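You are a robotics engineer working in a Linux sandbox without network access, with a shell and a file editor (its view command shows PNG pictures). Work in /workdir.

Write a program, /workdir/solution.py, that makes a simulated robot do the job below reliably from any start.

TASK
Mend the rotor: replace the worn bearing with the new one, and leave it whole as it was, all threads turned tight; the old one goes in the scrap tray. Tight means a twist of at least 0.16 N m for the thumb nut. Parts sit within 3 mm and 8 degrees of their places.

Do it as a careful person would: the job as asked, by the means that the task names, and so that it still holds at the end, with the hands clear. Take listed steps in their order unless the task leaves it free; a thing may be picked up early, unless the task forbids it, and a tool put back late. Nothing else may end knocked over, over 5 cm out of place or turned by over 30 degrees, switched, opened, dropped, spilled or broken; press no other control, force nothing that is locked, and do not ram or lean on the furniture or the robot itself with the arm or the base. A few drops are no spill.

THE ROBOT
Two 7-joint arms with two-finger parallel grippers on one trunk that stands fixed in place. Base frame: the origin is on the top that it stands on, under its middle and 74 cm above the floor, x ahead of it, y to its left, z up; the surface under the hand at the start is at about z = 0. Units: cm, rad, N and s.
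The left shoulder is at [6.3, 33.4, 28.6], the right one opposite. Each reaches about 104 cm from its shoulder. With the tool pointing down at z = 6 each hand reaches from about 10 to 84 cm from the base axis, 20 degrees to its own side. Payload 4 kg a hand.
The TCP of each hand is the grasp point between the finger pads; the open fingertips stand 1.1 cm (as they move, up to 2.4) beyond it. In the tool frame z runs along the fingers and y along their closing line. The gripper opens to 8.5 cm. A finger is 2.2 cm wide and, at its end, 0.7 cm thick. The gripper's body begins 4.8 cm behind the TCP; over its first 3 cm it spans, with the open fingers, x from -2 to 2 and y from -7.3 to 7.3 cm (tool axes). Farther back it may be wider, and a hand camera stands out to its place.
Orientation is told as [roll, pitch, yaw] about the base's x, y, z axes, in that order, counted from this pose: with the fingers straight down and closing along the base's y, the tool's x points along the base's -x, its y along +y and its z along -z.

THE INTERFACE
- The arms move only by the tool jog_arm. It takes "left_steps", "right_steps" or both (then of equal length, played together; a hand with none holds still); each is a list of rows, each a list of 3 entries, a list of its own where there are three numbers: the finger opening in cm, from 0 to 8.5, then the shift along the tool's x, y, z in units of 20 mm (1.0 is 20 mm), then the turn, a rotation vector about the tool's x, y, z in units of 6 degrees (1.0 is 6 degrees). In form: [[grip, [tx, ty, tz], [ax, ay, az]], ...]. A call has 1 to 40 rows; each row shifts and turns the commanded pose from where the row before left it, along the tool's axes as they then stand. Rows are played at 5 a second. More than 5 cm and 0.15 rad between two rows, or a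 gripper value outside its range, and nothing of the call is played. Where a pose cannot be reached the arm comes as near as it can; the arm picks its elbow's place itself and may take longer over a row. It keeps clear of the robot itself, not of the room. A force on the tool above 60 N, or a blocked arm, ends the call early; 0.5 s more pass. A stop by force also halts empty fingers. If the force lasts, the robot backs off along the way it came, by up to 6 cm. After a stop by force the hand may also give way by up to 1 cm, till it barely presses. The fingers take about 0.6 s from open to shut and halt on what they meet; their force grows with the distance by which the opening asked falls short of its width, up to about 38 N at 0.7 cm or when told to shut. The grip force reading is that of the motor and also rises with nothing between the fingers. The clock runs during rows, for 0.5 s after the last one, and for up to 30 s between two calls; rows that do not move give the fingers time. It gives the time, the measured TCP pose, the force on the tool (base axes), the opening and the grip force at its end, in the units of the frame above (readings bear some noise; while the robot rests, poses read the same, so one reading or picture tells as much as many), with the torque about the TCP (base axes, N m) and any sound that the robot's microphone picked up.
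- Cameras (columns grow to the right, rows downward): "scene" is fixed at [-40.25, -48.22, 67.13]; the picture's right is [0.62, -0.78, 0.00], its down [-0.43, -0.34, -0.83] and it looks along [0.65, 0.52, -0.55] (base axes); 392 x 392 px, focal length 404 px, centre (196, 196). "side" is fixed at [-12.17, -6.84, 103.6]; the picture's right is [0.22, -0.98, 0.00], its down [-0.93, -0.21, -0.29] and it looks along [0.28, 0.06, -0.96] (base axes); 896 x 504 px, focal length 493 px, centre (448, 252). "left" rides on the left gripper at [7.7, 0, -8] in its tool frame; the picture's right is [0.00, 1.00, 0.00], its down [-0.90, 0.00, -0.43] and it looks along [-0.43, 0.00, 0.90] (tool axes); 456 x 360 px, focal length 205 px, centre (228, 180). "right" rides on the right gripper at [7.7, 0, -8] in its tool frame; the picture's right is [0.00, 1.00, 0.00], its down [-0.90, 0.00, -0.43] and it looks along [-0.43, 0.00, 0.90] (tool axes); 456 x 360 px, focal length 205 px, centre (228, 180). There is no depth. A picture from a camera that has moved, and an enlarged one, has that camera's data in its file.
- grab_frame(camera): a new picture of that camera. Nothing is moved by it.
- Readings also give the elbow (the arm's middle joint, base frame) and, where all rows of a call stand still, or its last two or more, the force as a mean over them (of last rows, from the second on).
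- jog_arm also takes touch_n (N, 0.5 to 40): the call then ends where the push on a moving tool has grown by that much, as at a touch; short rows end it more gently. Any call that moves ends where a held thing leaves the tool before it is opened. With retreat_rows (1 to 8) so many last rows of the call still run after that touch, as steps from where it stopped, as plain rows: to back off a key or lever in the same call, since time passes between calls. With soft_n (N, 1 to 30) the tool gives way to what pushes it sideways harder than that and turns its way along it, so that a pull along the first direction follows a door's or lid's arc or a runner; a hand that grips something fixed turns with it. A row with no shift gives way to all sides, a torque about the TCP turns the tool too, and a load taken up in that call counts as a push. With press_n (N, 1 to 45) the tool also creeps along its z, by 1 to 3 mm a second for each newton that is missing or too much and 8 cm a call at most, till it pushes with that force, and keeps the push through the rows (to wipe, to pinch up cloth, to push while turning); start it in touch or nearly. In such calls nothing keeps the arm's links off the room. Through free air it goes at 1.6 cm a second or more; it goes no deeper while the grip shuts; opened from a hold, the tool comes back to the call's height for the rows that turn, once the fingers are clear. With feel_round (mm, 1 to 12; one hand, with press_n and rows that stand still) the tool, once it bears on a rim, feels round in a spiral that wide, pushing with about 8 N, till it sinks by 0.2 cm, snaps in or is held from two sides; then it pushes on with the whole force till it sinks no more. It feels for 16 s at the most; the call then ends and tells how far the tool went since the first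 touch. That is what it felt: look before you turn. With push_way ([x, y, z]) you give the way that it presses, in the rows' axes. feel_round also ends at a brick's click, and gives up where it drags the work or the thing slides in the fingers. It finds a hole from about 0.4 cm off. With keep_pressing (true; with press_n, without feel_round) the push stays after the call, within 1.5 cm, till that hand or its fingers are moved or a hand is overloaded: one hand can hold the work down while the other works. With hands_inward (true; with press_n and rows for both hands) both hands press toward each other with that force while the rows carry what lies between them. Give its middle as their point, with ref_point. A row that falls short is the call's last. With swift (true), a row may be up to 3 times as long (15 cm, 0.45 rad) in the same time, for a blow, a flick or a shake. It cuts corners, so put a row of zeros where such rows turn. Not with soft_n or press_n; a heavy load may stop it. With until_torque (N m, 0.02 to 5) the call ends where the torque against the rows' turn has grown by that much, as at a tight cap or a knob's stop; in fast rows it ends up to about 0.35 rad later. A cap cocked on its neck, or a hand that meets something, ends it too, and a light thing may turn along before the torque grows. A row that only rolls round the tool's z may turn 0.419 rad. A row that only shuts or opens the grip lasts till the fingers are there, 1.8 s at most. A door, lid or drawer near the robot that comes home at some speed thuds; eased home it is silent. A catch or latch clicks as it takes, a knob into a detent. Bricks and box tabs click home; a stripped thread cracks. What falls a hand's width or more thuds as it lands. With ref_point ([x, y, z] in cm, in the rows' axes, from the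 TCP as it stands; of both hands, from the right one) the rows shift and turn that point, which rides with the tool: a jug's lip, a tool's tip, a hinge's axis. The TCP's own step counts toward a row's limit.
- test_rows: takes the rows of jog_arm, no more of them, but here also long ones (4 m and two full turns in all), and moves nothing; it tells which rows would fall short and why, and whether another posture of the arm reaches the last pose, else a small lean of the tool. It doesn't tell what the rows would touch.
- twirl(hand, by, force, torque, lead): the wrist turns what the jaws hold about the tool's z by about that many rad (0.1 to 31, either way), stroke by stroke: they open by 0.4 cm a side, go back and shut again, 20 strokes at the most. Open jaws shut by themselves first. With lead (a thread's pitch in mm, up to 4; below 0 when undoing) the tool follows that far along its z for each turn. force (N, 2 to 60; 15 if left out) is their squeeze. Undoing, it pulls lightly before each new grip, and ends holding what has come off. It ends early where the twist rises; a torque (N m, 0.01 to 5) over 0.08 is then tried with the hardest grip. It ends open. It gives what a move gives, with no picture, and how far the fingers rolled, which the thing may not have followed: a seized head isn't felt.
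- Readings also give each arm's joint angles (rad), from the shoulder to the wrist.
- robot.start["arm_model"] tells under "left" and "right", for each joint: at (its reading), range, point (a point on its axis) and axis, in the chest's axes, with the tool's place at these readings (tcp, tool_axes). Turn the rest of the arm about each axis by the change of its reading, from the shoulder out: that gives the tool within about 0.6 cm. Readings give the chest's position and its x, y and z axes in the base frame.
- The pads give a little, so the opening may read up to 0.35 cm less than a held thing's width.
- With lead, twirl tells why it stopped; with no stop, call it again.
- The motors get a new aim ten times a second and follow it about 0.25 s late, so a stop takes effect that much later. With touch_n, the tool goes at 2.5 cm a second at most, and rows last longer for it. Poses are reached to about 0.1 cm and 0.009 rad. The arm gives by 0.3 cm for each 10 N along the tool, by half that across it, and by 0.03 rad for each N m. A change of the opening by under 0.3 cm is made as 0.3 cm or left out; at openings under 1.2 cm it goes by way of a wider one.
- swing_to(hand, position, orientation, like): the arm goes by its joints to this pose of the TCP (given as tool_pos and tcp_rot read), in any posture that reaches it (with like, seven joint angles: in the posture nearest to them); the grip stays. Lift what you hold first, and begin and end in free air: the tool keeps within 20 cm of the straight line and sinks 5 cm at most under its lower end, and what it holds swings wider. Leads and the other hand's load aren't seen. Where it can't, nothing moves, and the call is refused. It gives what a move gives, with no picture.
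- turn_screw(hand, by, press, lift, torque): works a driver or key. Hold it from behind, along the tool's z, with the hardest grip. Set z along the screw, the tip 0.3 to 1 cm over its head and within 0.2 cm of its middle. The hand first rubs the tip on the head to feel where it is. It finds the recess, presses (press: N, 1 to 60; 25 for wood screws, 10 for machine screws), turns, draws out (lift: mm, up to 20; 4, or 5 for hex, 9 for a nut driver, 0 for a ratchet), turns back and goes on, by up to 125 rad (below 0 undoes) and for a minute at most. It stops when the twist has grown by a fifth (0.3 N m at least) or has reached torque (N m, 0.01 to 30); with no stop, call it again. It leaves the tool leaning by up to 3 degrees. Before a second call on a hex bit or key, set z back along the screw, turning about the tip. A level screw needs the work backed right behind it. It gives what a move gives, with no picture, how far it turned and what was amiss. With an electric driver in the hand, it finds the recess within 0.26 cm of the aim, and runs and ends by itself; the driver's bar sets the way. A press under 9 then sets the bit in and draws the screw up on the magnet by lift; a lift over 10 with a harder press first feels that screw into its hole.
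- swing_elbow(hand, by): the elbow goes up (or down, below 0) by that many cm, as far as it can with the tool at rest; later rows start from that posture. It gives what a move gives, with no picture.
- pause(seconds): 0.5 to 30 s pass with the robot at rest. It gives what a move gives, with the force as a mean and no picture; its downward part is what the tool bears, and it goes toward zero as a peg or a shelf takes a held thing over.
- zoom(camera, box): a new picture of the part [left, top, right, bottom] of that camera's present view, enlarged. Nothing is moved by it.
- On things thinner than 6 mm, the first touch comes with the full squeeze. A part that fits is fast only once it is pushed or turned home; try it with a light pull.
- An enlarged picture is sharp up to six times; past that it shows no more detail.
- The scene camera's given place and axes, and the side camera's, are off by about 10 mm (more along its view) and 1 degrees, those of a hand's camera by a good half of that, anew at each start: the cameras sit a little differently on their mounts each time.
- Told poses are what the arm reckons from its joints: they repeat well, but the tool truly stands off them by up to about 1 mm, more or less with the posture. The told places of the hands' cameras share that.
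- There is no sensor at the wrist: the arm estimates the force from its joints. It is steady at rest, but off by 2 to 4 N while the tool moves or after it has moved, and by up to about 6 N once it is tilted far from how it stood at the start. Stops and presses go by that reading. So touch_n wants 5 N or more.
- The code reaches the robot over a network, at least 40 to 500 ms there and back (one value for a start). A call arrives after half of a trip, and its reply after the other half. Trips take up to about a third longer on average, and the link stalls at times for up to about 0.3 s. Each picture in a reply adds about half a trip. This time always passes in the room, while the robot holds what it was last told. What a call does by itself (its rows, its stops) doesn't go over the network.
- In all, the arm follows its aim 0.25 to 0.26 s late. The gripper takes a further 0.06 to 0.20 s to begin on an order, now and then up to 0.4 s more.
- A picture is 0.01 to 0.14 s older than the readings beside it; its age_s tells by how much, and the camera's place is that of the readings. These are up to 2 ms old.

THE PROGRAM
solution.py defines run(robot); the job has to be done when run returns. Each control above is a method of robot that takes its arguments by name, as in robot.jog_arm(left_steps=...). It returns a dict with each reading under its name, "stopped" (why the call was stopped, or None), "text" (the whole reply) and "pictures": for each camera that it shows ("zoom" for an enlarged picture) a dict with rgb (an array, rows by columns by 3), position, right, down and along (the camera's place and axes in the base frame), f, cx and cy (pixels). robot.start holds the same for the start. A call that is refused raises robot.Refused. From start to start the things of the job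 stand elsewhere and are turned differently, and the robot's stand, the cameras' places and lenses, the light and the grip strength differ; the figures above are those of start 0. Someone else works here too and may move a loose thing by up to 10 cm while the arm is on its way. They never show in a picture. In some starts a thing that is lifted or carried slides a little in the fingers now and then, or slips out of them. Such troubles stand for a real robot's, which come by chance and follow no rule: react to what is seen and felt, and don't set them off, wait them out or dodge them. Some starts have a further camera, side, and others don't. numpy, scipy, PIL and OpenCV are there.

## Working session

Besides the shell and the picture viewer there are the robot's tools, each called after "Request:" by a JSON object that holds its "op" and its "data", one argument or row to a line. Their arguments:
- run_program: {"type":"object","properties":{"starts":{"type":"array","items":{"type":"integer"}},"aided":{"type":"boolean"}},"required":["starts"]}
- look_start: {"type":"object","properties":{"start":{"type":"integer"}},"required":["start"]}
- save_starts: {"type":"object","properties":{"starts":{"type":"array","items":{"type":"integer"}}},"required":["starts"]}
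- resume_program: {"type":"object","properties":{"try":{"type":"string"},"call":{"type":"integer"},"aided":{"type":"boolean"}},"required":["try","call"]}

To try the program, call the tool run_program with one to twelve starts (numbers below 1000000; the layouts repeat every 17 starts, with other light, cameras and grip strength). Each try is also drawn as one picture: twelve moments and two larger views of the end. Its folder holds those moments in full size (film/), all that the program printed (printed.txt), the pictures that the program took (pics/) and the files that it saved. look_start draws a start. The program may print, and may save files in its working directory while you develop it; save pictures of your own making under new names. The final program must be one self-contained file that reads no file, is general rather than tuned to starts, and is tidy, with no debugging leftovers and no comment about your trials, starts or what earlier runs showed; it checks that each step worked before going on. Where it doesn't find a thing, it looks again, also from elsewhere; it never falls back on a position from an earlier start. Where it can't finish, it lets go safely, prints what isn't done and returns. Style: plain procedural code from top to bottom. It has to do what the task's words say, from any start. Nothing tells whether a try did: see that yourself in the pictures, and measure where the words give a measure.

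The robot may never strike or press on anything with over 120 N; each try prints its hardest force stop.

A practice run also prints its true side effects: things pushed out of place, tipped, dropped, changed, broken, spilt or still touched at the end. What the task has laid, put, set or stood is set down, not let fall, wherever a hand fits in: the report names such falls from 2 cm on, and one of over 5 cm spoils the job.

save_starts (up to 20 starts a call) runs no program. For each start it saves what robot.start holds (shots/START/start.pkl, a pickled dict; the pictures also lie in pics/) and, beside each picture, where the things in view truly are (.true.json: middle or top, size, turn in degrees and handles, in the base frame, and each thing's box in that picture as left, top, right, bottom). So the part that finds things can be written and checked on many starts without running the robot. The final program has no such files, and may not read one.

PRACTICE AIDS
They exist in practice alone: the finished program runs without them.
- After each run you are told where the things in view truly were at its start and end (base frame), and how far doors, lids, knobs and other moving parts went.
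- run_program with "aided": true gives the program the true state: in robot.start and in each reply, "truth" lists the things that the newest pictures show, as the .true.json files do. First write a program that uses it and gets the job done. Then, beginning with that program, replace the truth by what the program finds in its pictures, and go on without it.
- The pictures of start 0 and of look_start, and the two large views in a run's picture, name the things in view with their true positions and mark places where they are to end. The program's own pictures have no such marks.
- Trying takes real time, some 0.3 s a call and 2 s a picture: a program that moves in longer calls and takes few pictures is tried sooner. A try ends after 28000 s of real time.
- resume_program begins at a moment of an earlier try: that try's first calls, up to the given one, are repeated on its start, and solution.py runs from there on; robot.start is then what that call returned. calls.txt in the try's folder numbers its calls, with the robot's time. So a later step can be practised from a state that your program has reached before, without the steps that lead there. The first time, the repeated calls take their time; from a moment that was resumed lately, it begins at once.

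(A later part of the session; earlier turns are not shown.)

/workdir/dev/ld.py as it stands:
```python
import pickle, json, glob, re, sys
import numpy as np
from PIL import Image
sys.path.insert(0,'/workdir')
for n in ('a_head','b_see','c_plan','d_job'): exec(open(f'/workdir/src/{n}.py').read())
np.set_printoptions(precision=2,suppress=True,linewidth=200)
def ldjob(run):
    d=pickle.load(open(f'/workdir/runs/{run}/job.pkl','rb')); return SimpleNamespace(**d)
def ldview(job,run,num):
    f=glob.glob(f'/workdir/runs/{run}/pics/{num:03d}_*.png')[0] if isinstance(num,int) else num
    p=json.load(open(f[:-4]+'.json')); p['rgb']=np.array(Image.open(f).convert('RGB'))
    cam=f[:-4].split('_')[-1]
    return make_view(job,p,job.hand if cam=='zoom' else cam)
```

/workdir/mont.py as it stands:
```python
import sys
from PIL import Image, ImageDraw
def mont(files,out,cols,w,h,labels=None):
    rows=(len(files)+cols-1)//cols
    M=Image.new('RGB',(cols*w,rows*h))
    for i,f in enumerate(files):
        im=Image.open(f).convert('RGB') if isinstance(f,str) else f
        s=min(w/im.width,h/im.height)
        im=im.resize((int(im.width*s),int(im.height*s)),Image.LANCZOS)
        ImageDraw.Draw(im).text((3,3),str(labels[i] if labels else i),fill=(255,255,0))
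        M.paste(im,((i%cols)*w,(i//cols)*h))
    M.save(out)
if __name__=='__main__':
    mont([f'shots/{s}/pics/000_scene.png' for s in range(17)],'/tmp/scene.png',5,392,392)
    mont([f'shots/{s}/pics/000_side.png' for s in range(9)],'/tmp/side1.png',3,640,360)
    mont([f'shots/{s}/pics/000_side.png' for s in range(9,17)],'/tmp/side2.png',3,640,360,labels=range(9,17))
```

Request:
{"op": "run_program", "data": {
  "starts": [136,139,141,142,143,145,146,148,149,150,151,152],
  "aided": false
}}

```text
start 136: the program ran to its end; ended at 752 s after 481 calls; force stops 0; side effects: none; picture: runs/028_start136/film.png
truly, at the start (base frame, cm): new bearing middle [7.6, -20.1, 0.6], turned -156.0 degrees; wash arm middle [9.8, -5.0, 6.0], turned -90.0 degrees; slide ring middle [9.8, -5.0, 9.7], turned -90.0 degrees; rinse arm middle [9.8, -5.0, 11.3], turned -65.0 degrees; thumb nut middle [9.8, -5.0, 13.1], turned -90.0 degrees; scrap tray top [24.9, 25.9, 0.4], turned -76.0 degrees; leaflet middle [47.8, 3.0, 13.3], turned -95.0 degrees; lid middle [50.3, -55.0, 10.6], turned -84.0 degrees
truly, at the end (base frame, cm): new bearing middle [9.7, -5.0, 4.1], turned 159.0 degrees; wash arm middle [9.8, -5.0, 6.0], turned -90.0 degrees; spacer middle [9.7, -5.0, 8.3], turned -75.0 degrees; slide ring middle [9.8, -5.0, 9.7], turned -90.0 degrees; rinse arm middle [9.8, -5.1, 11.3], turned -65.0 degrees; thumb nut middle [9.8, -5.0, 13.1], turned 42.0 degrees; worn bearing middle [24.6, 25.9, 1.0], turned -165.0 degrees; scrap tray top [24.8, 25.9, 0.4], turned -76.0 degrees; scrap tray middle [24.8, 25.9, 1.3], turned -76.0 degrees; leaflet middle [47.8, 3.0, 13.3], turned -95.0 degrees
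The rotor is mended and the worn bearing lies in the scrap tray.

start 139: the program ran to its end; ended at 1608 s after 871 calls; force stops 0; side effects: none; picture: runs/028_start139/film.png
truly, at the start (base frame, cm): new bearing middle [33.1, -32.7, 0.6], turned -63.0 degrees; wash arm middle [10.5, -24.9, 6.0], turned -45.0 degrees; spacer middle [10.5, -24.9, 8.3], turned -45.0 degrees; slide ring middle [10.5, -24.9, 9.7], turned -45.0 degrees; rinse arm middle [10.5, -24.9, 11.3], turned -20.0 degrees; thumb nut middle [10.5, -24.9, 13.1], turned -45.0 degrees; worn bearing middle [10.5, -24.9, 4.1], turned -45.0 degrees; scrap tray top [16.9, -10.1, 0.4], turned 177.0 degrees; leaflet middle [43.7, -6.2, 13.3], turned -51.0 degrees; lid middle [74.5, -31.6, 10.6], turned -39.0 degrees; soda crystals tub middle [74.5, -31.6, 5.4], turned -39.0 degrees
truly, at the end (base frame, cm): new bearing middle [10.4, -24.9, 4.1], turned -153.0 degrees; wash arm middle [10.5, -25.0, 6.0], turned -45.0 degrees; spacer middle [10.4, -24.9, 8.3], turned -45.0 degrees; slide ring middle [10.5, -24.8, 9.7], turned -45.0 degrees; rinse arm middle [10.4, -24.8, 11.3], turned -19.0 degrees; thumb nut middle [10.5, -24.9, 13.1], turned 25.0 degrees; worn bearing middle [16.8, -9.9, 1.0], turned -150.0 degrees; scrap tray top [16.9, -10.1, 0.4], turned 177.0 degrees; scrap tray middle [16.9, -10.1, 1.3], turned 177.0 degrees; leaflet middle [43.7, -6.2, 13.3], turned -51.0 degrees
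The rotor is mended and the worn bearing lies in the scrap tray.

start 141: the program ran to its end; ended at 799 s after 474 calls; force stops 0; side effects: none; picture: runs/028_start141/film.png
truly, at the start (base frame, cm): new bearing middle [32.3, -21.4, 0.6], turned -148.0 degrees; wash arm middle [9.8, -5.0, 6.0], turned -90.0 degrees; slide ring middle [9.8, -5.0, 9.7], turned -90.0 degrees; rinse arm middle [9.8, -5.0, 11.3], turned -65.0 degrees; thumb nut middle [9.8, -5.0, 13.1], turned -90.0 degrees; scrap tray top [25.0, 20.1, 0.4], turned -58.0 degrees; leaflet middle [50.2, -0.7, 13.3], turned -91.0 degrees; lid middle [50.3, -55.0, 10.6], turned -84.0 degrees; soda crystals tub middle [50.3, -55.0, 5.4], turned -84.0 degrees; scrap tray middle [25.0, 20.1, 1.3], turned -58.0 degrees
truly, at the end (base frame, cm): new bearing middle [9.9, -5.0, 4.1], turned 44.0 degrees; wash arm middle [9.9, -5.0, 6.0], turned -90.0 degrees; spacer middle [9.8, -5.0, 8.3], turned -75.0 degrees; slide ring middle [9.9, -5.0, 9.7], turned -150.0 degrees; rinse arm middle [9.9, -5.0, 11.3], turned -65.0 degrees; thumb nut middle [9.8, -5.0, 13.1], turned 38.0 degrees; worn bearing middle [24.9, 19.9, 1.0], turned 146.0 degrees; scrap tray top [25.0, 20.1, 0.4], turned -58.0 degrees; scrap tray middle [25.0, 20.1, 1.3], turned -58.0 degrees
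The new bearing has slipped from the fingers.
The rotor is mended and the worn bearing lies in the scrap tray.

start 142: the program ran to its end; ended at 794 s after 498 calls; force stops 0; side effects: none; picture: runs/028_start142/film.png
truly, at the start (base frame, cm): new bearing middle [-0.2, 9.5, 0.6], turned -90.0 degrees; wash arm middle [15.2, 10.0, 6.0], turned 90.0 degrees; spacer middle [15.2, 10.0, 8.3], turned 90.0 degrees; slide ring middle [15.2, 10.0, 9.7], turned 90.0 degrees; rinse arm middle [15.2, 10.0, 11.3], turned 115.0 degrees; thumb nut middle [15.2, 10.0, 13.1], turned 90.0 degrees; scrap tray top [4.2, -15.8, 0.4], turned 101.0 degrees
truly, at the end (base frame, cm): new bearing middle [15.3, 10.0, 4.1], turned -135.0 degrees; wash arm middle [15.2, 9.9, 6.0], turned 90.0 degrees; spacer middle [15.1, 10.1, 8.3], turned 87.0 degrees; slide ring middle [15.3, 10.0, 9.7], turned 60.0 degrees; rinse arm middle [15.2, 10.0, 11.3], turned 115.0 degrees; thumb nut middle [15.2, 10.0, 13.1], turned 127.0 degrees; worn bearing middle [4.4, -15.9, 1.0], turned 165.0 degrees; scrap tray top [4.2, -15.8, 0.4], turned 101.0 degrees; scrap tray middle [4.2, -15.8, 1.3], turned 101.0 degrees
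The rotor is mended and the worn bearing lies in the scrap tray.

start 143: the program ran to its end; ended at 855 s after 475 calls; force stops 0; side effects: none; picture: runs/028_start143/film.png
truly, at the start (base frame, cm): new bearing middle [27.5, -18.5, 0.6], turned 72.0 degrees; wash arm middle [9.8, 5.0, 6.0], turned -90.0 degrees; slide ring middle [9.8, 5.0, 9.7], turned -90.0 degrees; rinse arm middle [9.8, 5.0, 11.3], turned -65.0 degrees; thumb nut middle [9.8, 5.0, 13.1], turned -90.0 degrees; scrap tray top [23.6, 25.1, 0.4], turned -127.0 degrees; leaflet middle [50.0, -6.7, 13.3], turned -97.0 degrees; scrap tray middle [23.6, 25.1, 1.3], turned -127.0 degrees
truly, at the end (base frame, cm): new bearing middle [9.9, 5.0, 4.1], turned -33.0 degrees; wash arm middle [9.7, 5.0, 6.0], turned -90.0 degrees; spacer middle [9.8, 5.1, 8.3], turned -105.0 degrees; slide ring middle [9.8, 4.9, 9.7], turned -105.0 degrees; rinse arm middle [9.8, 5.0, 11.3], turned -65.0 degrees; thumb nut middle [9.8, 5.0, 13.1], turned 1.0 degrees; worn bearing middle [23.7, 25.2, 1.0], turned -149.0 degrees; scrap tray top [23.6, 25.1, 0.4], turned -127.0 degrees; scrap tray middle [23.6, 25.1, 1.3], turned -127.0 degrees
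The rotor is mended and the worn bearing lies in the scrap tray.

start 145: the program ran to its end; ended at 754 s after 510 calls; force stops 0; side effects: none; picture: runs/028_start145/film.png
truly, at the start (base frame, cm): new bearing middle [11.2, -11.4, 0.6], turned -117.0 degrees; wash arm middle [15.2, 0.0, 6.0], turned 90.0 degrees; spacer middle [15.2, 0.0, 8.3], turned 90.0 degrees; slide ring middle [15.2, 0.0, 9.7], turned 90.0 degrees; rinse arm middle [15.2, 0.0, 11.3], turned 115.0 degrees; thumb nut middle [15.2, 0.0, 13.1], turned 90.0 degrees; worn bearing middle [15.2, 0.0, 4.1], turned 90.0 degrees; scrap tray top [0.4, -15.9, 0.4], turned 83.0 degrees
truly, at the end (base frame, cm): wash arm middle [15.2, 0.0, 6.0], turned 90.0 degrees; spacer middle [15.1, -0.1, 8.3], turned -1.0 degrees; slide ring middle [15.2, 0.0, 9.7], turned 90.0 degrees; rinse arm middle [15.2, 0.1, 11.3], turned 115.0 degrees; thumb nut middle [15.2, 0.0, 13.1], turned 173.0 degrees; worn bearing middle [0.3, -15.8, 1.0], turned 60.0 degrees; scrap tray top [0.4, -15.9, 0.4], turned 83.0 degrees; scrap tray middle [0.4, -15.9, 1.3], turned 83.0 degrees; leaflet middle [-17.2, 1.2, 13.3], turned 89.0 degrees
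The rotor is mended and the worn bearing lies in the scrap tray.

start 146: the program ran to its end; ended at 712 s after 465 calls; force stops 0; side effects: none; picture: runs/028_start146/film.png
truly, at the start (base frame, cm): new bearing middle [22.9, 1.5, 0.6], turned 103.0 degrees; wash arm middle [9.8, 5.0, 6.0], turned -90.0 degrees; spacer middle [9.8, 5.0, 8.3], turned -90.0 degrees; slide ring middle [9.8, 5.0, 9.7], turned -90.0 degrees; rinse arm middle [9.8, 5.0, 11.3], turned -65.0 degrees; thumb nut middle [9.8, 5.0, 13.1], turned -90.0 degrees; scrap tray top [26.1, 31.1, 0.4], turned -128.0 degrees; leaflet middle [49.8, 9.3, 13.3], turned -91.0 degrees; scrap tray middle [26.1, 31.1, 1.3], turned -128.0 degrees
truly, at the end (base frame, cm): new bearing middle [9.9, 5.0, 4.1], turned -32.0 degrees; wash arm middle [9.8, 5.1, 6.0], turned -90.0 degrees; spacer middle [9.7, 4.9, 8.3], turned -120.0 degrees; slide ring middle [9.8, 4.9, 9.7], turned 105.0 degrees; rinse arm middle [9.8, 4.9, 11.3], turned -65.0 degrees; thumb nut middle [9.8, 5.0, 13.1], turned 9.0 degrees; worn bearing middle [26.4, 31.1, 1.0], turned -165.0 degrees; scrap tray top [26.1, 31.1, 0.4], turned -128.0 degrees; scrap tray middle [26.1, 31.1, 1.3], turned -128.0 degrees; leaflet middle [49.8, 9.3, 13.3], turned -91.0 degrees
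The rotor is mended and the worn bearing lies in the scrap tray.

start 148: the program ran to its end; ended at 805 s after 565 calls; force stops 0; side effects: none; picture: runs/028_start148/film.png
truly, at the start (base frame, cm): new bearing middle [3.5, -8.3, 0.6], turned 48.0 degrees; wash arm middle [3.4, 17.8, 6.0], turned -135.0 degrees; slide ring middle [3.4, 17.8, 9.7], turned -146.0 degrees; rinse arm middle [3.4, 17.8, 11.3], turned -133.0 degrees; thumb nut middle [3.4, 17.8, 13.1], turned -135.0 degrees; scrap tray top [31.6, 32.6, 0.4], turned -149.0 degrees; leaflet middle [36.5, 1.2, 13.3], turned -147.0 degrees; scrap tray middle [31.6, 32.6, 1.3], turned -149.0 degrees
truly, at the end (base frame, cm): new bearing middle [3.4, 17.9, 4.1], turned 19.0 degrees; wash arm middle [3.4, 17.9, 6.0], turned -134.0 degrees; slide ring middle [3.4, 17.8, 9.7], turned 153.0 degrees; rinse arm middle [3.4, 17.9, 11.3], turned -132.0 degrees; thumb nut middle [3.4, 17.8, 13.1], turned -35.0 degrees; worn bearing middle [31.7, 32.5, 1.0], turned 84.0 degrees; scrap tray top [31.7, 32.6, 0.4], turned -149.0 degrees; scrap tray middle [31.7, 32.6, 1.3], turned -149.0 degrees; leaflet middle [36.5, 1.2, 13.3], turned -147.0 degrees
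The rotor is mended and the worn bearing lies in the scrap tray.

start 149: the program ran to its end; ended at 923 s after 496 calls; force stops 0; side effects: none; picture: runs/028_start149/film.png
truly, at the start (base frame, cm): new bearing middle [22.0, -21.3, 0.6], turned 120.0 degrees; wash arm middle [9.8, 0.0, 6.0], turned -90.0 degrees; spacer middle [9.8, 0.0, 8.3], turned -90.0 degrees; slide ring middle [9.8, 0.0, 9.7], turned -90.0 degrees; rinse arm middle [9.8, 0.0, 11.3], turned -65.0 degrees; thumb nut middle [9.8, 0.0, 13.1], turned -90.0 degrees; scrap tray top [28.7, 26.5, 0.4], turned -66.0 degrees; leaflet middle [50.5, -7.4, 13.3], turned -89.0 degrees; scrap tray middle [28.7, 26.5, 1.3], turned -66.0 degrees
truly, at the end (base frame, cm): new bearing middle [9.8, 0.0, 4.1], turned -30.0 degrees; wash arm middle [9.8, 0.1, 6.0], turned -90.0 degrees; spacer middle [9.7, 0.0, 8.3], turned 90.0 degrees; slide ring middle [9.7, 0.0, 9.7], turned -90.0 degrees; rinse arm middle [9.8, 0.0, 11.3], turned -65.0 degrees; thumb nut middle [9.8, 0.0, 13.1], turned -8.0 degrees; worn bearing middle [28.5, 26.4, 1.0], turned 150.0 degrees; scrap tray top [28.7, 26.5, 0.4], turned -66.0 degrees; scrap tray middle [28.7, 26.5, 1.3], turned -66.0 degrees
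The rotor is mended and the worn bearing lies in the scrap tray.

start 150: the program ran to its end; ended at 727 s after 511 calls; force stops 0; side effects: none; picture: runs/028_start150/film.png
truly, at the start (base frame, cm): new bearing middle [16.0, -18.8, 0.6], turned 21.0 degrees; wash arm middle [9.8, -5.0, 6.0], turned -90.0 degrees; slide ring middle [9.8, -5.0, 9.7], turned -90.0 degrees; rinse arm middle [9.8, -5.0, 11.3], turned -65.0 degrees; thumb nut middle [9.8, -5.0, 13.1], turned -90.0 degrees; scrap tray top [27.8, 19.6, 0.4], turned -68.0 degrees; leaflet middle [50.6, 3.4, 13.3], turned -89.0 degrees; lid middle [50.3, -55.0, 10.6], turned -84.0 degrees; scrap tray middle [27.8, 19.6, 1.3], turned -68.0 degrees; soda crystals tub middle [50.3, -55.0, 5.4], turned -84.0 degrees
truly, at the end (base frame, cm): new bearing middle [9.9, -5.0, 4.1], turned -16.0 degrees; wash arm middle [9.8, -5.1, 6.0], turned -90.0 degrees; slide ring middle [9.8, -5.0, 9.7], turned -165.0 degrees; rinse arm middle [9.8, -5.1, 11.3], turned -65.0 degrees; thumb nut middle [9.8, -5.0, 13.1], turned 41.0 degrees; worn bearing middle [27.6, 19.7, 1.0], turned 150.0 degrees; scrap tray top [27.8, 19.6, 0.4], turned -68.0 degrees; scrap tray middle [27.8, 19.6, 1.3], turned -68.0 degrees
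The rinse arm has slipped from the fingers.
The rotor is mended and the worn bearing lies in the scrap tray.

start 151: the program ran to its end; ended at 741 s after 480 calls; force stops 0; side effects: none; picture: runs/028_start151/film.png
truly, at the start (base frame, cm): new bearing middle [18.7, -21.1, 0.6], turned -159.0 degrees; wash arm middle [9.8, 5.0, 6.0], turned -90.0 degrees; slide ring middle [9.8, 5.0, 9.7], turned -90.0 degrees; rinse arm middle [9.8, 5.0, 11.3], turned -65.0 degrees; thumb nut middle [9.8, 5.0, 13.1], turned -90.0 degrees; scrap tray top [21.2, 33.6, 0.4], turned -90.0 degrees; leaflet middle [51.4, 9.2, 13.3], turned -88.0 degrees; scrap tray middle [21.2, 33.6, 1.3], turned -90.0 degrees
truly, at the end (base frame, cm): new bearing middle [9.9, 5.0, 4.1], turned 110.0 degrees; wash arm middle [9.8, 4.9, 6.0], turned -90.0 degrees; spacer middle [9.8, 5.0, 8.3], turned -30.0 degrees; slide ring middle [9.8, 5.0, 9.7], turned -150.0 degrees; rinse arm middle [9.8, 5.0, 11.3], turned -65.0 degrees; thumb nut middle [9.8, 5.0, 13.1], turned 25.0 degrees; worn bearing middle [21.3, 33.9, 1.0], turned -135.0 degrees; scrap tray top [21.2, 33.6, 0.4], turned -90.0 degrees; scrap tray middle [21.2, 33.6, 1.3], turned -90.0 degrees; leaflet middle [51.4, 9.2, 13.3], turned -88.0 degrees
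The rotor is mended and the worn bearing lies in the scrap tray.

start 152: the program ran to its end; ended at 1018 s after 651 calls; force stops 0; side effects: none; picture: runs/028_start152/film.png
truly, at the start (base frame, cm): new bearing middle [14.8, 6.6, 0.6], turned -117.0 degrees; wash arm middle [10.2, -5.0, 6.0], turned 90.0 degrees; spacer middle [10.2, -5.0, 8.3], turned 90.0 degrees; slide ring middle [10.2, -5.0, 9.7], turned 90.0 degrees; rinse arm middle [10.2, -5.0, 11.3], turned 115.0 degrees; thumb nut middle [10.2, -5.0, 13.1], turned 90.0 degrees; worn bearing middle [10.2, -5.0, 4.1], turned 90.0 degrees; scrap tray top [3.1, -19.3, 0.4], turned 85.0 degrees
truly, at the end (base frame, cm): new bearing middle [10.1, -5.0, 4.1], turned -133.0 degrees; wash arm middle [10.2, -5.1, 6.0], turned 90.0 degrees; spacer middle [10.2, -5.1, 8.3], turned 150.0 degrees; slide ring middle [10.2, -5.0, 9.7], turned 120.0 degrees; rinse arm middle [10.2, -5.0, 11.3], turned 113.0 degrees; thumb nut middle [10.2, -5.0, 13.1], turned -126.0 degrees; worn bearing middle [3.3, -19.5, 1.0], turned 105.0 degrees; scrap tray top [3.1, -19.3, 0.4], turned 85.0 degrees; scrap tray middle [3.1, -19.3, 1.3], turned 85.0 degrees; leaflet middle [-18.5, 7.3, 13.3], turned 99.0 degrees
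The rotor is mended and the worn bearing lies in the scrap tray.
```

```bash
cd /workdir; wc -l /tmp/sim_028.txt; pgrep -f sim.py | wc -l; grep -v "^ *[0-9]* ok " /tmp/sim_028.txt | sort -n | cut -c1-300; for d in runs/028_*; do echo "== $d $(tail -12 $d/log.txt | grep END)"; grep -E "!!|REFUSED|find_again|-> None $" $d/log.txt | grep -v "head pan" | grep -v -E "touch|torque|fit_camera|update_map|end (plan|survey)" | cut -c1-220 | head -12; done
```

```text
140 /tmp/sim_028.txt
0
  47 RISK stand(10,25,-45) S(10,-25) l t=530 n=499 rej=60 oor=0 cpu=76 room=(0.5, 196, 'rinse arm') 
  49 FAIL stand(15,-15,180) S(15,-15) l t=343 n=313 rej=0 oor=0 cpu=29  Stopped: the hand can't get at the worn bearing. | 
  58 RISK stand(10,25,-45) S(10,-25) l t=520 n=528 rej=79 oor=0 cpu=93 room=(0.5, 207, '') 
  62 RISK stand(10,25,-45) S(10,-25) l t=562 n=538 rej=77 oor=2 cpu=73 room=(0.5, 487, '') 
  67 RISK stand(20,-10,135) S(21,7) r t=474 n=425 rej=0 oor=0 cpu=22 wall=(0.2, 3, '') 
  74 RISK stand(10,25,-45) S(10,-25) l t=567 n=545 rej=86 oor=0 cpu=55 leaf=(-1.2, 288, 'spacer') 
  94 RISK stand(10,25,-45) S(10,-25) l t=566 n=517 rej=33 oor=1 cpu=78 room=(-1.8, 333, '') 
  98 RISK stand(10,25,-45) S(10,-25) l t=566 n=578 rej=104 oor=1 cpu=64 room=(0.5, 186, '') 
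 103 RISK stand(15,5,135) S(7,14) r t=492 n=428 rej=0 oor=0 cpu=21 room=(0.2, 275, '') 
 127 RISK stand(10,25,-45) S(10,-25) l t=535 n=481 rej=44 oor=0 cpu=81 room=(0.4, 132, '') 
 128 RISK stand(-10,-10,0) S(10,10) r t=383 n=358 rej=0 oor=0 cpu=30 room=(0.5, 208, '') 
== runs/028_start136  751.8 #481  END real 2413 cpu 31
== runs/028_start139 1606.5 #871  END real 4955 cpu 64
  97.9 #72       feel_table([ 44.89 -24.39   2.6 ], 8) -> None 
 123.5 #86       feel_table([ 21.07 -54.98   2.  ], 8) -> None 
 150.4 #100      feel_table([ 35.07 -48.98   1.7 ], 8) -> None 
 178.9 #117      feel_table([ 33.91 -10.76   2.  ], 8) -> None 
== runs/028_start141  797.6 #474  END real 2561 cpu 29
 122.9 #102      feel_table([ 38.3 -12.1   0.8], 8) -> None 
 476.6 #291           !! jog_arm ['stopped in row 6 (left hand): the held thing left the tool; the commanded pose is now the measured one']
 476.6 #291    find_again()
== runs/028_start142  793.3 #498  END real 2555 cpu 29
== runs/028_start143  853.9 #475  END real 2674 cpu 28
 146.3 #111      feel_table([37.93 -7.05  0.8 ], 8) -> None 
== runs/028_start145  753.4 #510  END real 2400 cpu 30
 569.7 #408        find_face(<view left>, rinse arm, [29.22  0.13  2.  ], 1.50) -> None 
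== runs/028_start146  711.4 #465  END real 2289 cpu 28
 102.5 #99       feel_table([38.24 19.71  0.8 ], 8) -> None 
== runs/028_start148  805.1 #565  END real 2602 cpu 42
== runs/028_start149  921.1 #496  END real 2807 cpu 33
 695.5 #395        find_face(<view left>, thumb nut, [ 27.65 -26.11   1.7 ], 1.50) -> None 
== runs/028_start150  726.9 #511  END real 2349 cpu 29
  76.0 #82       feel_table([37.67 -6.97  2.  ], 8) -> None 
 522.6 #389           !! jog_arm ['stopped in row 6 (left hand): the held thing left the tool; the commanded pose is now the measured one']
 522.6 #389    find_again()
== runs/028_start151  740.4 #480  END real 2431 cpu 29
  91.1 #92       feel_table([37.7  26.99  1.7 ], 8) -> None 
 107.9 #106      feel_table([39.37 10.88  2.  ], 8) -> None 
== runs/028_start152 1016.9 #651  END real 3026 cpu 45
```

```bash
cd /workdir; for d in runs/028_*; do echo "== $d"; sed -n '/tighten_nut()/,$p' $d/log.txt | grep -E "turn_hand.*still=2|let_go" | tail -8 | sed -E 's/.*M=\[ *[^ ]+ +[^ ]+ +([^ ]+) *\].*/Mz \1/; s/.*Mz=([^ ]+) .*/free \1;/' | tr '\n' ' '; echo; done
```

```text
== runs/028_start136
Mz -0.42 free -0.17; Mz 0.24 free -0.03; Mz 0.31 free -0.1; Mz 0.55 free -0.22; 
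== runs/028_start139
Mz -0.03 free 0.0; Mz 0.11 free 0.12; Mz 0.2 free -0.29; Mz 0.42 free -0.17; 
== runs/028_start141
Mz -0.06 free 0.05; Mz -0.3 free -0.07; Mz 0.6 free -0.04; Mz 0.36 free -0.05; 
== runs/028_start142
Mz -0.29 free -0.09; Mz 0.2 free -0.15; Mz 0.37 free -0.07; Mz 0.42 free -0.04; 
== runs/028_start143
Mz 0.31 free 0.11; Mz 0.04 free 0.01; Mz 0.66 free 0.06; Mz 0.59 free -0.07; 
== runs/028_start145
Mz -0.27 free 0.05; Mz 0.64 free -0.01; Mz 0.33 free 0.0; Mz 0.31 free 0.11; 
== runs/028_start146
Mz 0.1 free -0.07; Mz 0.19 free 0.04; Mz 0.73 free 0.04; Mz 0.55 free -0.05; 
== runs/028_start148
Mz 0.53 free -0.03; Mz 0.29 free -0.09; Mz 0.26 free 0.05; Mz 0.58 free -0.02; 
== runs/028_start149
Mz 0.46 free 0.16; Mz 0.7 free 0.2; Mz 0.49 free 0.27; Mz 0.54 free 0.09; 
== runs/028_start150
Mz 0.25 free -0.06; Mz 0.32 free -0.06; Mz 0.11 free 0.05; Mz 0.67 free -0.07; 
== runs/028_start151
Mz 0.3 free 0.08; Mz 0.64 free 0.18; Mz 0.41 free 0.07; Mz 0.36 free 0.12; 
== runs/028_start152
Mz -0.24 free -0.04; Mz 0.19 free -0.13; Mz 0.38 free -0.12; Mz 0.5 free -0.05; 
```

View /workdir/runs/028_start145/film.png

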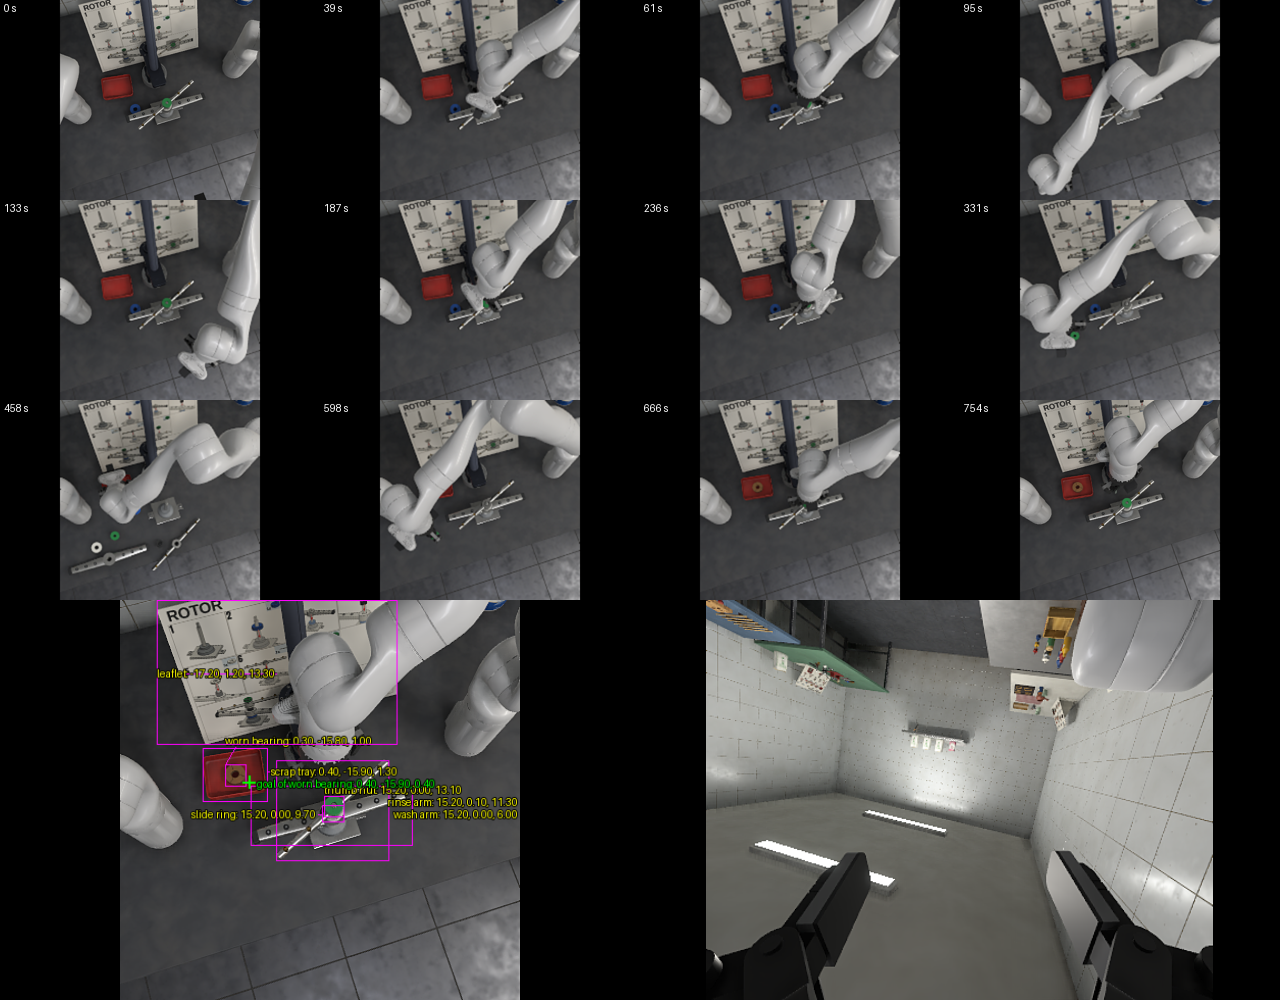

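```bash
cd /workdir; grep -E "#(28[4-9]|29[01]) " /tmp/sim/74/log.txt | cut -c1-200; grep -E "feel_table|choose_spot" /tmp/sim/74/log.txt | cut -c1-200; head -8 /tmp/sim/67/log.txt | cut -c1-200; echo; grep -E "feel_table|choose_spot" runs/028_start139/log.txt | cut -c1-200; python3 dev/simshow.py 74 67 028_start139 028_start141 028_start151 028_start152
```

```text
 286.3 #287      approach(<hold spacer t-40 a0 s0>, [22.47  1.11  2.  ], <(24,)>, [spacer], 3.30) -> 195.00 q=[ 0.69  0.8   0.1   1.85 -0.67  1.11  2.77]
 290.3 #289      lower(3.13) -> 0.00 p=[23.32  1.34  3.13] F=[0. 0. 0.] M=[0.  0.  0.3] w=2.7 g=30.0 
 291.0 #290      let_go() -> None Mz=0.0 spacer: 
 292.7 #291      end lay_aside -> True 
 292.7 #291  carry(wash arm, lay_aside)
 292.7 #291    take(wash arm)
 292.7 #291      pick(wash arm)
  63.9 #73       feel_table([ 42.98 -22.61   2.6 ], 8) -> True 
  66.9 #77     choose_spot(<hold wash arm t-18 a3.6 s0>) -> True <place [ 36.47 -24.89   2.6 ] 315.0>
  88.5 #92       feel_table([ 55.38 -30.67   2.  ], 8) -> True 
 117.3 #111      feel_table([ 55.56 -23.35   2.  ], 8) -> True 
 129.8 #120    choose_spot(<hold rinse arm t-30 a0 s202>) -> True <place [ 50.47 -26.89   2.  ] 135.0>
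 132.4 #131    choose_spot(<hold thumb nut t-40 a0 s0>) -> True <place [26.47 -4.89  1.7 ] 0.0>
 133.8 #135      feel_table([ 37.9  -49.23   0.8 ], 8) -> None 
 142.7 #141      feel_table([ 36.91 -44.84   0.8 ], 10.76) -> True 
 142.7 #141    choose_spot(<hold slide ring t-40 a0 s0>) -> True <place [ 36.47 -42.89   0.8 ] 0.0>
 145.9 #159    choose_spot(<hold spacer t-40 a0 s0>) -> True <place [22.47  1.11  2.  ] 0.0>
   0.0 #0    hand_cost(left) -> 42.86 
   0.0 #0    hand_cost(right) -> 40.39 
   0.0 #0    stand_aside()
   5.0 #2    survey()
   7.7 #4         elbow [17.6, -50.5, 65.1] -> [7.3, -33.3, 70.6] dp [0. 0. 0.] dt 2.0 [ 2.11 -0.54  1.27  1.69  0.51  1.62  2.28] [ 0.2   0.03  0.    1.66 -0.    1.45  2.29] []
  19.9 #18     update_map() -> None 
  22.1 #21     approach(<hold thumb nut t0 a0 s0>, [21.35  7.21 16.9 ], [-50.9 -65.9 -35.9 -80.9 -20.9], [rotor], 0) -> -35.90 q=[ 1.29  0.42  0.12  1.76 -0.06  0.96 -1.77]
  24.4 #25     approach(<hold thumb nut t0 a0 s0>, [18.11  9.56 14.3 ], -35.90, [rotor], 0) -> -35.90 q=[ 1.36  0.49  0.1   1.76 -0.06  0.9  -1.86]

  97.9 #72       feel_table([ 44.89 -24.39   2.6 ], 8) -> None 
 111.7 #79       feel_table([ 40.31 -26.11   2.6 ], 12.64) -> True 
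 111.7 #79     choose_spot(<hold wash arm t-18 a3.6 s0>) -> True <place [ 38.43 -26.81   2.6 ] 330.0>
 123.5 #86       feel_table([ 21.07 -54.98   2.  ], 8) -> None 
 141.9 #94       feel_table([ 20.64 -50.8    2.  ], 13.26) -> True 
 141.9 #94     choose_spot(<hold rinse arm t-30 a0 s202>) -> True <place [ 20.43 -48.81   2.  ] 60.0>
 150.4 #100      feel_table([ 35.07 -48.98   1.7 ], 8) -> None 
 166.3 #107      feel_table([ 34.64 -44.8    1.7 ], 10.81) -> True 
 166.3 #107    choose_spot(<hold thumb nut t-40 a0 s0>) -> True <place [ 34.43 -42.81   1.7 ] 0.0>
 174.5 #113    choose_spot(<hold slide ring t-40 a0 s0>) -> True <place [14.43 13.19  0.8 ] 0.0>
 178.9 #117      feel_table([ 33.91 -10.76   2.  ], 8) -> None 
 199.8 #126      feel_table([ 30.31 -12.11   2.  ], 11.51) -> True 
 199.8 #126    choose_spot(<hold spacer t-40 a0 s0>) -> True <place [ 28.43 -12.81   2.  ] 0.0>
```

View /tmp/a.png

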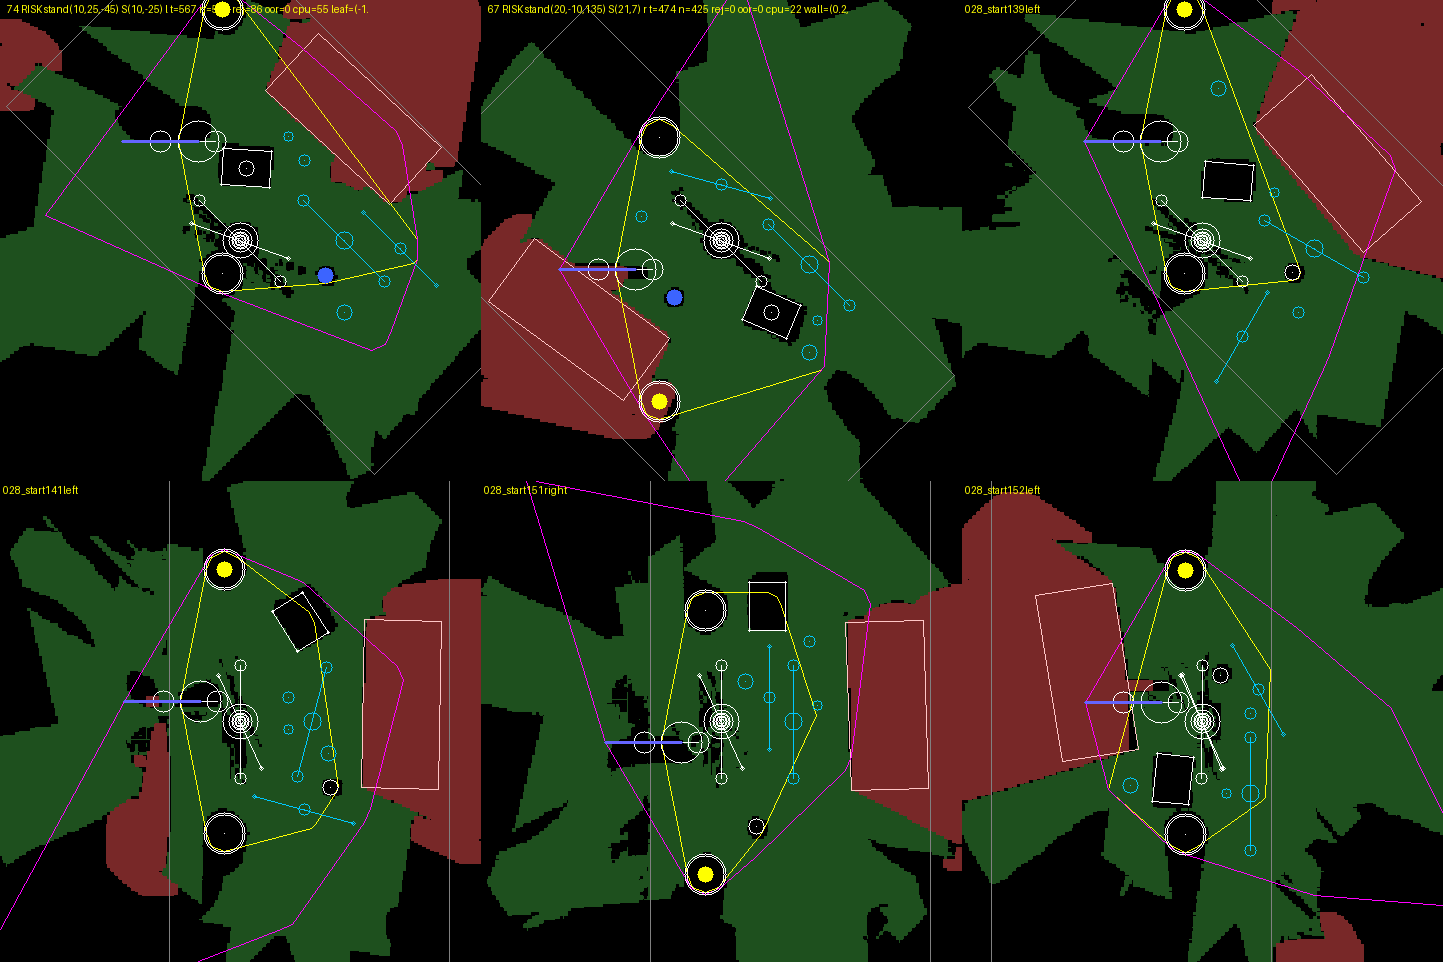

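```bash
cd /workdir; for d in runs/01[6-9]_start* runs/02[0-8]_start*; do if grep -q "slipped\|Stopped" $d/printed.txt 2>/dev/null; then echo "$d: $(tr '\n' '|' < $d/printed.txt | cut -c1-260)"; fi; done; awk 'length>120{print FILENAME": "FNR": "length}' src/*.py; cat dev/x_drop.py
```

```text
runs/016_start2: The wash arm has slipped from the fingers.|The rotor is mended and the worn bearing lies in the scrap tray.|
runs/016_start20: The wash arm has slipped from the fingers.|Stopped: there is no room to lay down the wash arm.|Not done: fit the wash arm; fit the spacer; fit the slide ring; fit the rinse arm; start the thumb nut; tighten the thumb nut; check the rotor.|The wash arm stays in
runs/017_start51: Stopped: the rinse arm doesn't point as it did.|Not done: check the rotor.|
runs/017_start54: The rinse arm has slipped from the fingers.|The rotor is mended and the worn bearing lies in the scrap tray.|
runs/017_start59: The rinse arm has slipped from the fingers.|The rotor is mended and the worn bearing lies in the scrap tray.|
runs/017_start64: The wash arm has slipped from the fingers.|The wash arm has slipped from the fingers.|The slide ring has slipped from the fingers.|The rotor is mended and the worn bearing lies in the scrap tray.|
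runs/017_start71: The wash arm has slipped from the fingers.|Stopped: the wash arm can't be gripped.|Not done: fit the wash arm; fit the spacer; fit the slide ring; fit the rinse arm; start the thumb nut; tighten the thumb nut; check the rotor.|
runs/018_start2: The wash arm has slipped from the fingers.|
runs/019_start75: The slide ring has slipped from the fingers.|The rotor is mended and the worn bearing lies in the scrap tray.|
runs/019_start81: Stopped: the hand can't get at the wash arm.|Not done: take off the wash arm; put the worn bearing in the scrap tray; fit the new bearing; fit the wash arm; fit the spacer; fit the slide ring; fit the rinse arm; start the thumb nut; tighten the thumb nut; chec
runs/019_start88: Stopped: the nut isn't seen down on its seat.|Not done: check the rotor.|
runs/024_start96: The wash arm has slipped from the fingers.|The wash arm has slipped from the fingers.|The rotor is mended and the worn bearing lies in the scrap tray.|
runs/025_start122: The wash arm has slipped from the fingers.|The rinse arm has slipped from the fingers.|Stopped: the nut isn't seen down on its seat.|Not done: check the rotor.|
runs/025_start132: Stopped: the new bearing can't be gripped.|Not done: fit the new bearing; fit the wash arm; fit the spacer; fit the slide ring; fit the rinse arm; start the thumb nut; tighten the thumb nut; check the rotor.|
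runs/028_start141: The new bearing has slipped from the fingers.|The rotor is mended and the worn bearing lies in the scrap tray.|
runs/028_start150: The rinse arm has slipped from the fingers.|The rotor is mended and the worn bearing lies in the scrap tray.|
src/d_job.py: 210: 122

def _tr(name):
    t = _S.truth[name]; return np.array(t.get('centre', t.get('top')), float), t['yaw'], t.get('tilt') or 0
def _push(job, name, middle, way):
    part = PARTS[name]; job.opening = 0
    start = at_height(middle - (part.height / 2 + 2.6) * heading(way), 2 * part.radius - 0.6 + 0.83)
    for hold in HOLDS[RING][:2]:
        if approach(job, hold, start, way + np.arange(0, 360, 90), [name], 0) is not None:
            _log('PUSH', shift(job, (1.5 + 2 * part.radius) * heading(way), step=0.4, touch_n=10), _state(job)); rise(job); return True
    return False
def _look(job, name):
    job.opening = 6.0
    for k in range(2):
        look_down(job, _tr(name)[0]) if k else look_down(job, job.pos)
    _log('LANDED', name, _S.truth[name]); return _tr(name)
def _exp(robot):
    job = new_job(robot); get_ready(job)
    for name in STACK: carry_anyhow(job, name, lay_aside)
    _dump(job); _log('EXPERIMENT')
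    rng = np.random.default_rng(int(abs(job.spindle[0]) * 1e4))
    lost = set()
    for name, roll in [(WASH, 0), (SPACER, 0), (RINSE, 0), (NUT, 0), (WASH, 0), (RING, 0), (WASH, 0), (SPACER, 0), (WASH, 0), (SPACER, 70), (NUT, 70), (RINSE, 70), (WASH, 70), (RING, 80)]:
        if name in lost: continue
        try:
            take(job, name); hold = job.held; spot = job.spots[name]
            approach(job, hold, spot.face, yaws_for(hold, spot), [name], 99)
            yaw = yaw_and_tilt(job.axes)[0]; pose = job.pos, job.axes; sign = 0
            if roll:
                sign = 1 if (job.axes[:, 1] @ (job.spindle + 30 * heading(azimuth(job.places[TRAY].face * 0 + job.bases[job.hand] - job.pos)) - job.spindle)) > 0 else -1
                ok = False
                for sign in (sign, -sign):
                    axes = job.axes @ Rotation.from_euler('x', sign * roll, degrees=True).as_matrix()
                    low = at_height(job.pos, 6.5)
                    pts = low + hand_spheres(hold.width + 1.3)[:, :3] @ axes.T
                    room = (gaps(job, pts, [name]) - hand_spheres(5)[:, 3]).min(); big = (map_value(job, job.big_room, pts) - 4).min()
                    _log('roll', sign, room, big)
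                    if room > 1 and big > 0 and in_reach(job, [(job.pos, axes), (low, axes)]): ok = True; break
                if not ok: lay_aside(job); continue
                move(job, [(job.pos, axes)]); move(job, [(low, axes)], step=0.5, touch_n=10)
                top = job.axes @ attitude(0, hold.tilt).T @ UP
                _log('TOP POINTS', name, azimuth(top), top)
                job.held = None; set_fingers(job, hold.width + 2.5); shift(job, 13 * UP); move(job, [pose])
            else:
                job.held = None; set_fingers(job, hold.width + rng.choice([0.15, 0.3, 1.0])); shift(job, 0, still=3)
                _log('DROPPED', name, _short(hold), job.opening)
            middle, tyaw, tilt = _look(job, name)
            if 45 < tilt < 135:
                close_up(job, middle, PARTS[name].reach / 2 + 3)
                view = grab(job); place = find_outline(job, view, name, middle)
                ayaw = azimuth(top) + 90 if roll else tyaw
                for side in (90, -90): look_down(job, middle + 12 * heading(ayaw + side), back=7)
                if place and abs(wrapped(place.yaw - ayaw, 180)) < 40: ayaw += wrapped(place.yaw - ayaw, 180)
                _push(job, name, middle, ayaw + 90)
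                middle, tyaw, tilt = _look(job, name)
            if tilt > 45 and not (tilt > 135 and not PARTS[name].reach): lost.add(name); job.places[name] = SimpleNamespace(face=at_height(middle, 4), yaw=tyaw); continue
            locate(job, name, [middle], tyaw)
        except Slipped: find_again(job)
        except Stuck as e: _log('STUCK', e); lost.add(name); job.held = None; set_fingers(job, 6)
_run = _exp
```

```bash
cd /workdir; for r in 028_start141 028_start150; do echo == $r; grep -B4 -A22 "find_again()" runs/$r/log.txt | cut -c1-200; done
```

```text
== 028_start141
 468.9 #286        approach(<hold new bearing t-30 a0 s0>, [ 32.43 -21.48   1.2 ], <(24,)>, [new bearing], 3.20) -> 345.00 q=[ 1.29  0.84 -0.11  1.6   0.96  0.68 -1.86]
 468.9 #287        find_face(<view left>, new bearing, [ 32.43 -21.48   1.2 ], 1.50) -> [ 32.45 -21.46   1.2 ] 
 474.8 #290        grip(<hold new bearing t-30 a0 s0>) -> True p=[ 31.84 -21.37   2.63] F=[-0.8  1.5  2.7] M=[-0.2   0.02 -0.03] w=4.07 g=32.5 
 476.6 #291           !! jog_arm ['stopped in row 6 (left hand): the held thing left the tool; the commanded pose is now the measured one']
 476.6 #291    find_again()
 478.2 #292      locate(new bearing, [[ 32.33 -21.5   14.37]], -15.56)
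 483.6 #296           elbow [23.32, 9.9, 59.19] -> [17.8, 8.0, 60.31] dp [ 0.04  0.07 -0.02] dt 2.2 [ 0.95  0.76 -0.47  1.02  0.32  1.43 -1.08] [ 1.15  0.72 -0.01  1.03  0.    1.4  -0.89] []
 484.6 #298        find_face(<view left>, new bearing, [ 32.33 -21.5    1.2 ], 13) -> [ 32.36 -21.4    1.2 ] 
 484.6 #298    take(new bearing)
 484.6 #298      pick(new bearing)
 484.6 #299          approach(<hold new bearing t-30 a0 s0>, [ 32.36 -21.4    1.2 ], <(24,)>, [new bearing]) -> 345.00 q=[ 1.15  0.72 -0.01  1.03  0.    1.4  -0.89]
 484.6 #299        choose_hold(new bearing, <place [ 32.36 -21.4    1.2 ] 0.0>, [new bearing]) -> <hold new bearing t-30 a0 s0> 
 488.8 #302        approach(<hold new bearing t-30 a0 s0>, [ 32.36 -21.4    1.2 ], <(24,)>, [new bearing], 3.20) -> 345.00 q=[ 1.56  0.85  0.33  1.62  0.47  0.5  -1.5 ]
 488.8 #303        find_face(<view left>, new bearing, [ 32.36 -21.4    1.2 ], 1.50) -> [ 32.37 -21.43   1.2 ] 
 494.6 #306        grip(<hold new bearing t-30 a0 s0>) -> True p=[ 31.75 -21.24   2.67] F=[0.1 1.9 3. ] M=[-0.26 -0.03 -0.28] w=4.03 g=33.0 
 497.6 #307    mount()
 497.6 #308        approach(<hold new bearing t-30 a0 s0>, [ 9.87 -5.04  4.7 ], <(24,)>, [rotor]) -> 180.00 q=[ 1.51  0.63  0.26  1.5   0.42  0.8  -1.32]
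 497.6 #308      choose_hold(new bearing, <place [ 9.87 -5.04  4.7 ] 0.0>, [rotor]) -> <hold new bearing t-30 a0 s0> 
 507.9 #312             elbow [17.9, 29.31, 68.8] -> [10.81, 26.29, 69.9] dp [ 0.   -0.02 -0.06] dt 3.1 [ 0.37  0.31 -0.9   2.1  -0.13  0.85  1.63] [ 1.01  0.2  -0.1   2.12 -0.4   0.91  1.94] []
 510.4 #314        approach(<hold new bearing t-30 a0 s0>, [ 9.87 -5.04  4.7 ], <(24,)>, [rotor], 99) -> 180.00 q=[ 0.99  0.47 -0.14  1.8  -0.44  1.17  2.26]
 510.4 #315        find_face(<view left>, new bearing, [ 9.86 -4.98 18.18], 1.00) -> [ 9.9  -5.03 18.18] 
 512.3 #316      centre_over_spindle(<(24,)>) -> True p=[10.46 -5.   17.23] F=[-0.8  0.5  1.6] M=[-0.04 -0.28  0.11] w=4.03 g=33.1 
 512.3 #316      slide_on([ 9.87 -5.04  4.7 ], 0.60)
 519.4 #318        lower(6.10) -> 0.07 p=[10.46 -5.03  6.17] F=[-1.5  1.8  2. ] M=[-0.03 -0.17  0.16] w=4.03 g=32.8 
 519.4 #318        end slide_on -> True 
 520.6 #319      let_go() -> None Mz=0.11 new bearing: 
 522.4 #320      end mount -> True 
== 028_start150
 516.7 #384        find_face(<view left>, rinse arm, [31.79 -5.01  2.  ], 1.50) -> [31.83 -4.97  2.  ] 
 516.7 #385        arm_yaw([<view left>], rinse arm, [31.83 -4.97  2.  ], -74.92, 12) -> -74.92 
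 521.1 #388        grip(<hold rinse arm t0 a0 s0>) -> True p=[31.87 -5.    2.78] F=[ 0.5 -1.4  1. ] M=[-0.15  0.2   0.01] w=3.39 g=36.6 
 522.6 #389           !! jog_arm ['stopped in row 6 (left hand): the held thing left the tool; the commanded pose is now the measured one']
 522.6 #389    find_again()
 524.2 #390      locate(rinse arm, [[31.81 -4.97 14.38]], -74.92)
 527.8 #395        find_face(<view left>, rinse arm, [31.81 -4.97  2.  ], 13) -> [30.51 -5.43  2.  ] 
 527.8 #395        arm_yaw([<view left>], rinse arm, [30.51 -5.43  2.  ], -74.92) -> -74.92 
 527.8 #395    take(rinse arm)
 527.8 #395      pick(rinse arm)
 527.8 #396          approach(<hold rinse arm t0 a0 s0>, [30.51 -5.43  2.  ], [-74.92], [rinse arm]) -> -74.92 q=[ 0.99  0.35  0.03  1.66 -0.01  1.14  0.09]
 527.8 #396        choose_hold(rinse arm, <place [30.51 -5.43  2.  ] -74.9>, [rinse arm]) -> <hold rinse arm t0 a0 s0> 
 531.4 #399        approach(<hold rinse arm t0 a0 s0>, [30.51 -5.43  2.  ], [-74.92], [rinse arm], 3.20) -> -74.92 q=[ 0.99  0.67 -0.02  1.8   0.02  0.67  0.29]
 531.4 #400        find_face(<view left>, rinse arm, [30.51 -5.43  2.  ], 1.50) -> [30.49 -5.44  2.  ] 
 531.4 #401        arm_yaw([<view left>], rinse arm, [30.49 -5.44  2.  ], -74.92, 12) -> -74.92 
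 535.5 #404        grip(<hold rinse arm t0 a0 s0>) -> True p=[30.48 -5.44  2.75] F=[-0.4 -1.4  0. ] M=[0.02 0.11 0.13] w=3.39 g=37.1 
 537.8 #405    mount()
 537.8 #406        approach(<hold rinse arm t0 a0 s0>, [ 9.82 -4.91 12.1 ], [-65.], [rotor]) -> -65.00 q=[ 0.97  0.45 -0.04  1.65  0.03  1.03  0.28]
 537.8 #406      choose_hold(rinse arm, <place [ 9.82 -4.91 12.1 ] -65.0>, [rotor]) -> <hold rinse arm t0 a0 s0> 
 541.3 #409        approach(<hold rinse arm t0 a0 s0>, [ 9.82 -4.91 12.1 ], [-65.], [rotor], 99) -> -65.00 q=[ 1.4   0.3  -0.09  1.89  0.03  0.94 -0.36]
 541.3 #410        find_face(<view left>, rinse arm, [ 9.89 -4.85 18.72], 1.00) -> [ 9.91 -4.86 18.72] 
 542.5 #411      centre_over_spindle([-65.]) -> True p=[ 9.79 -4.99 17.46] F=[ 1.3 -1.  -3. ] M=[0.02 0.17 0.06] w=3.39 g=37.1 
 542.5 #411      slide_on([ 9.82 -4.91 12.1 ], 0.60)
 547.0 #413        lower(12.87) -> -0.00 p=[ 9.84 -4.98 12.87] F=[ 1.3 -2.1 -1.7] M=[0.   0.31 0.07] w=3.39 g=37.0 
 547.0 #413        end slide_on -> True 
 547.9 #414      let_go() -> None Mz=0.02 rinse arm: 
 549.1 #416      arm_yaw([<view left>], rinse arm, [ 9.82 -4.91 12.1 ], -65.00, 20) -> -65.00 
```

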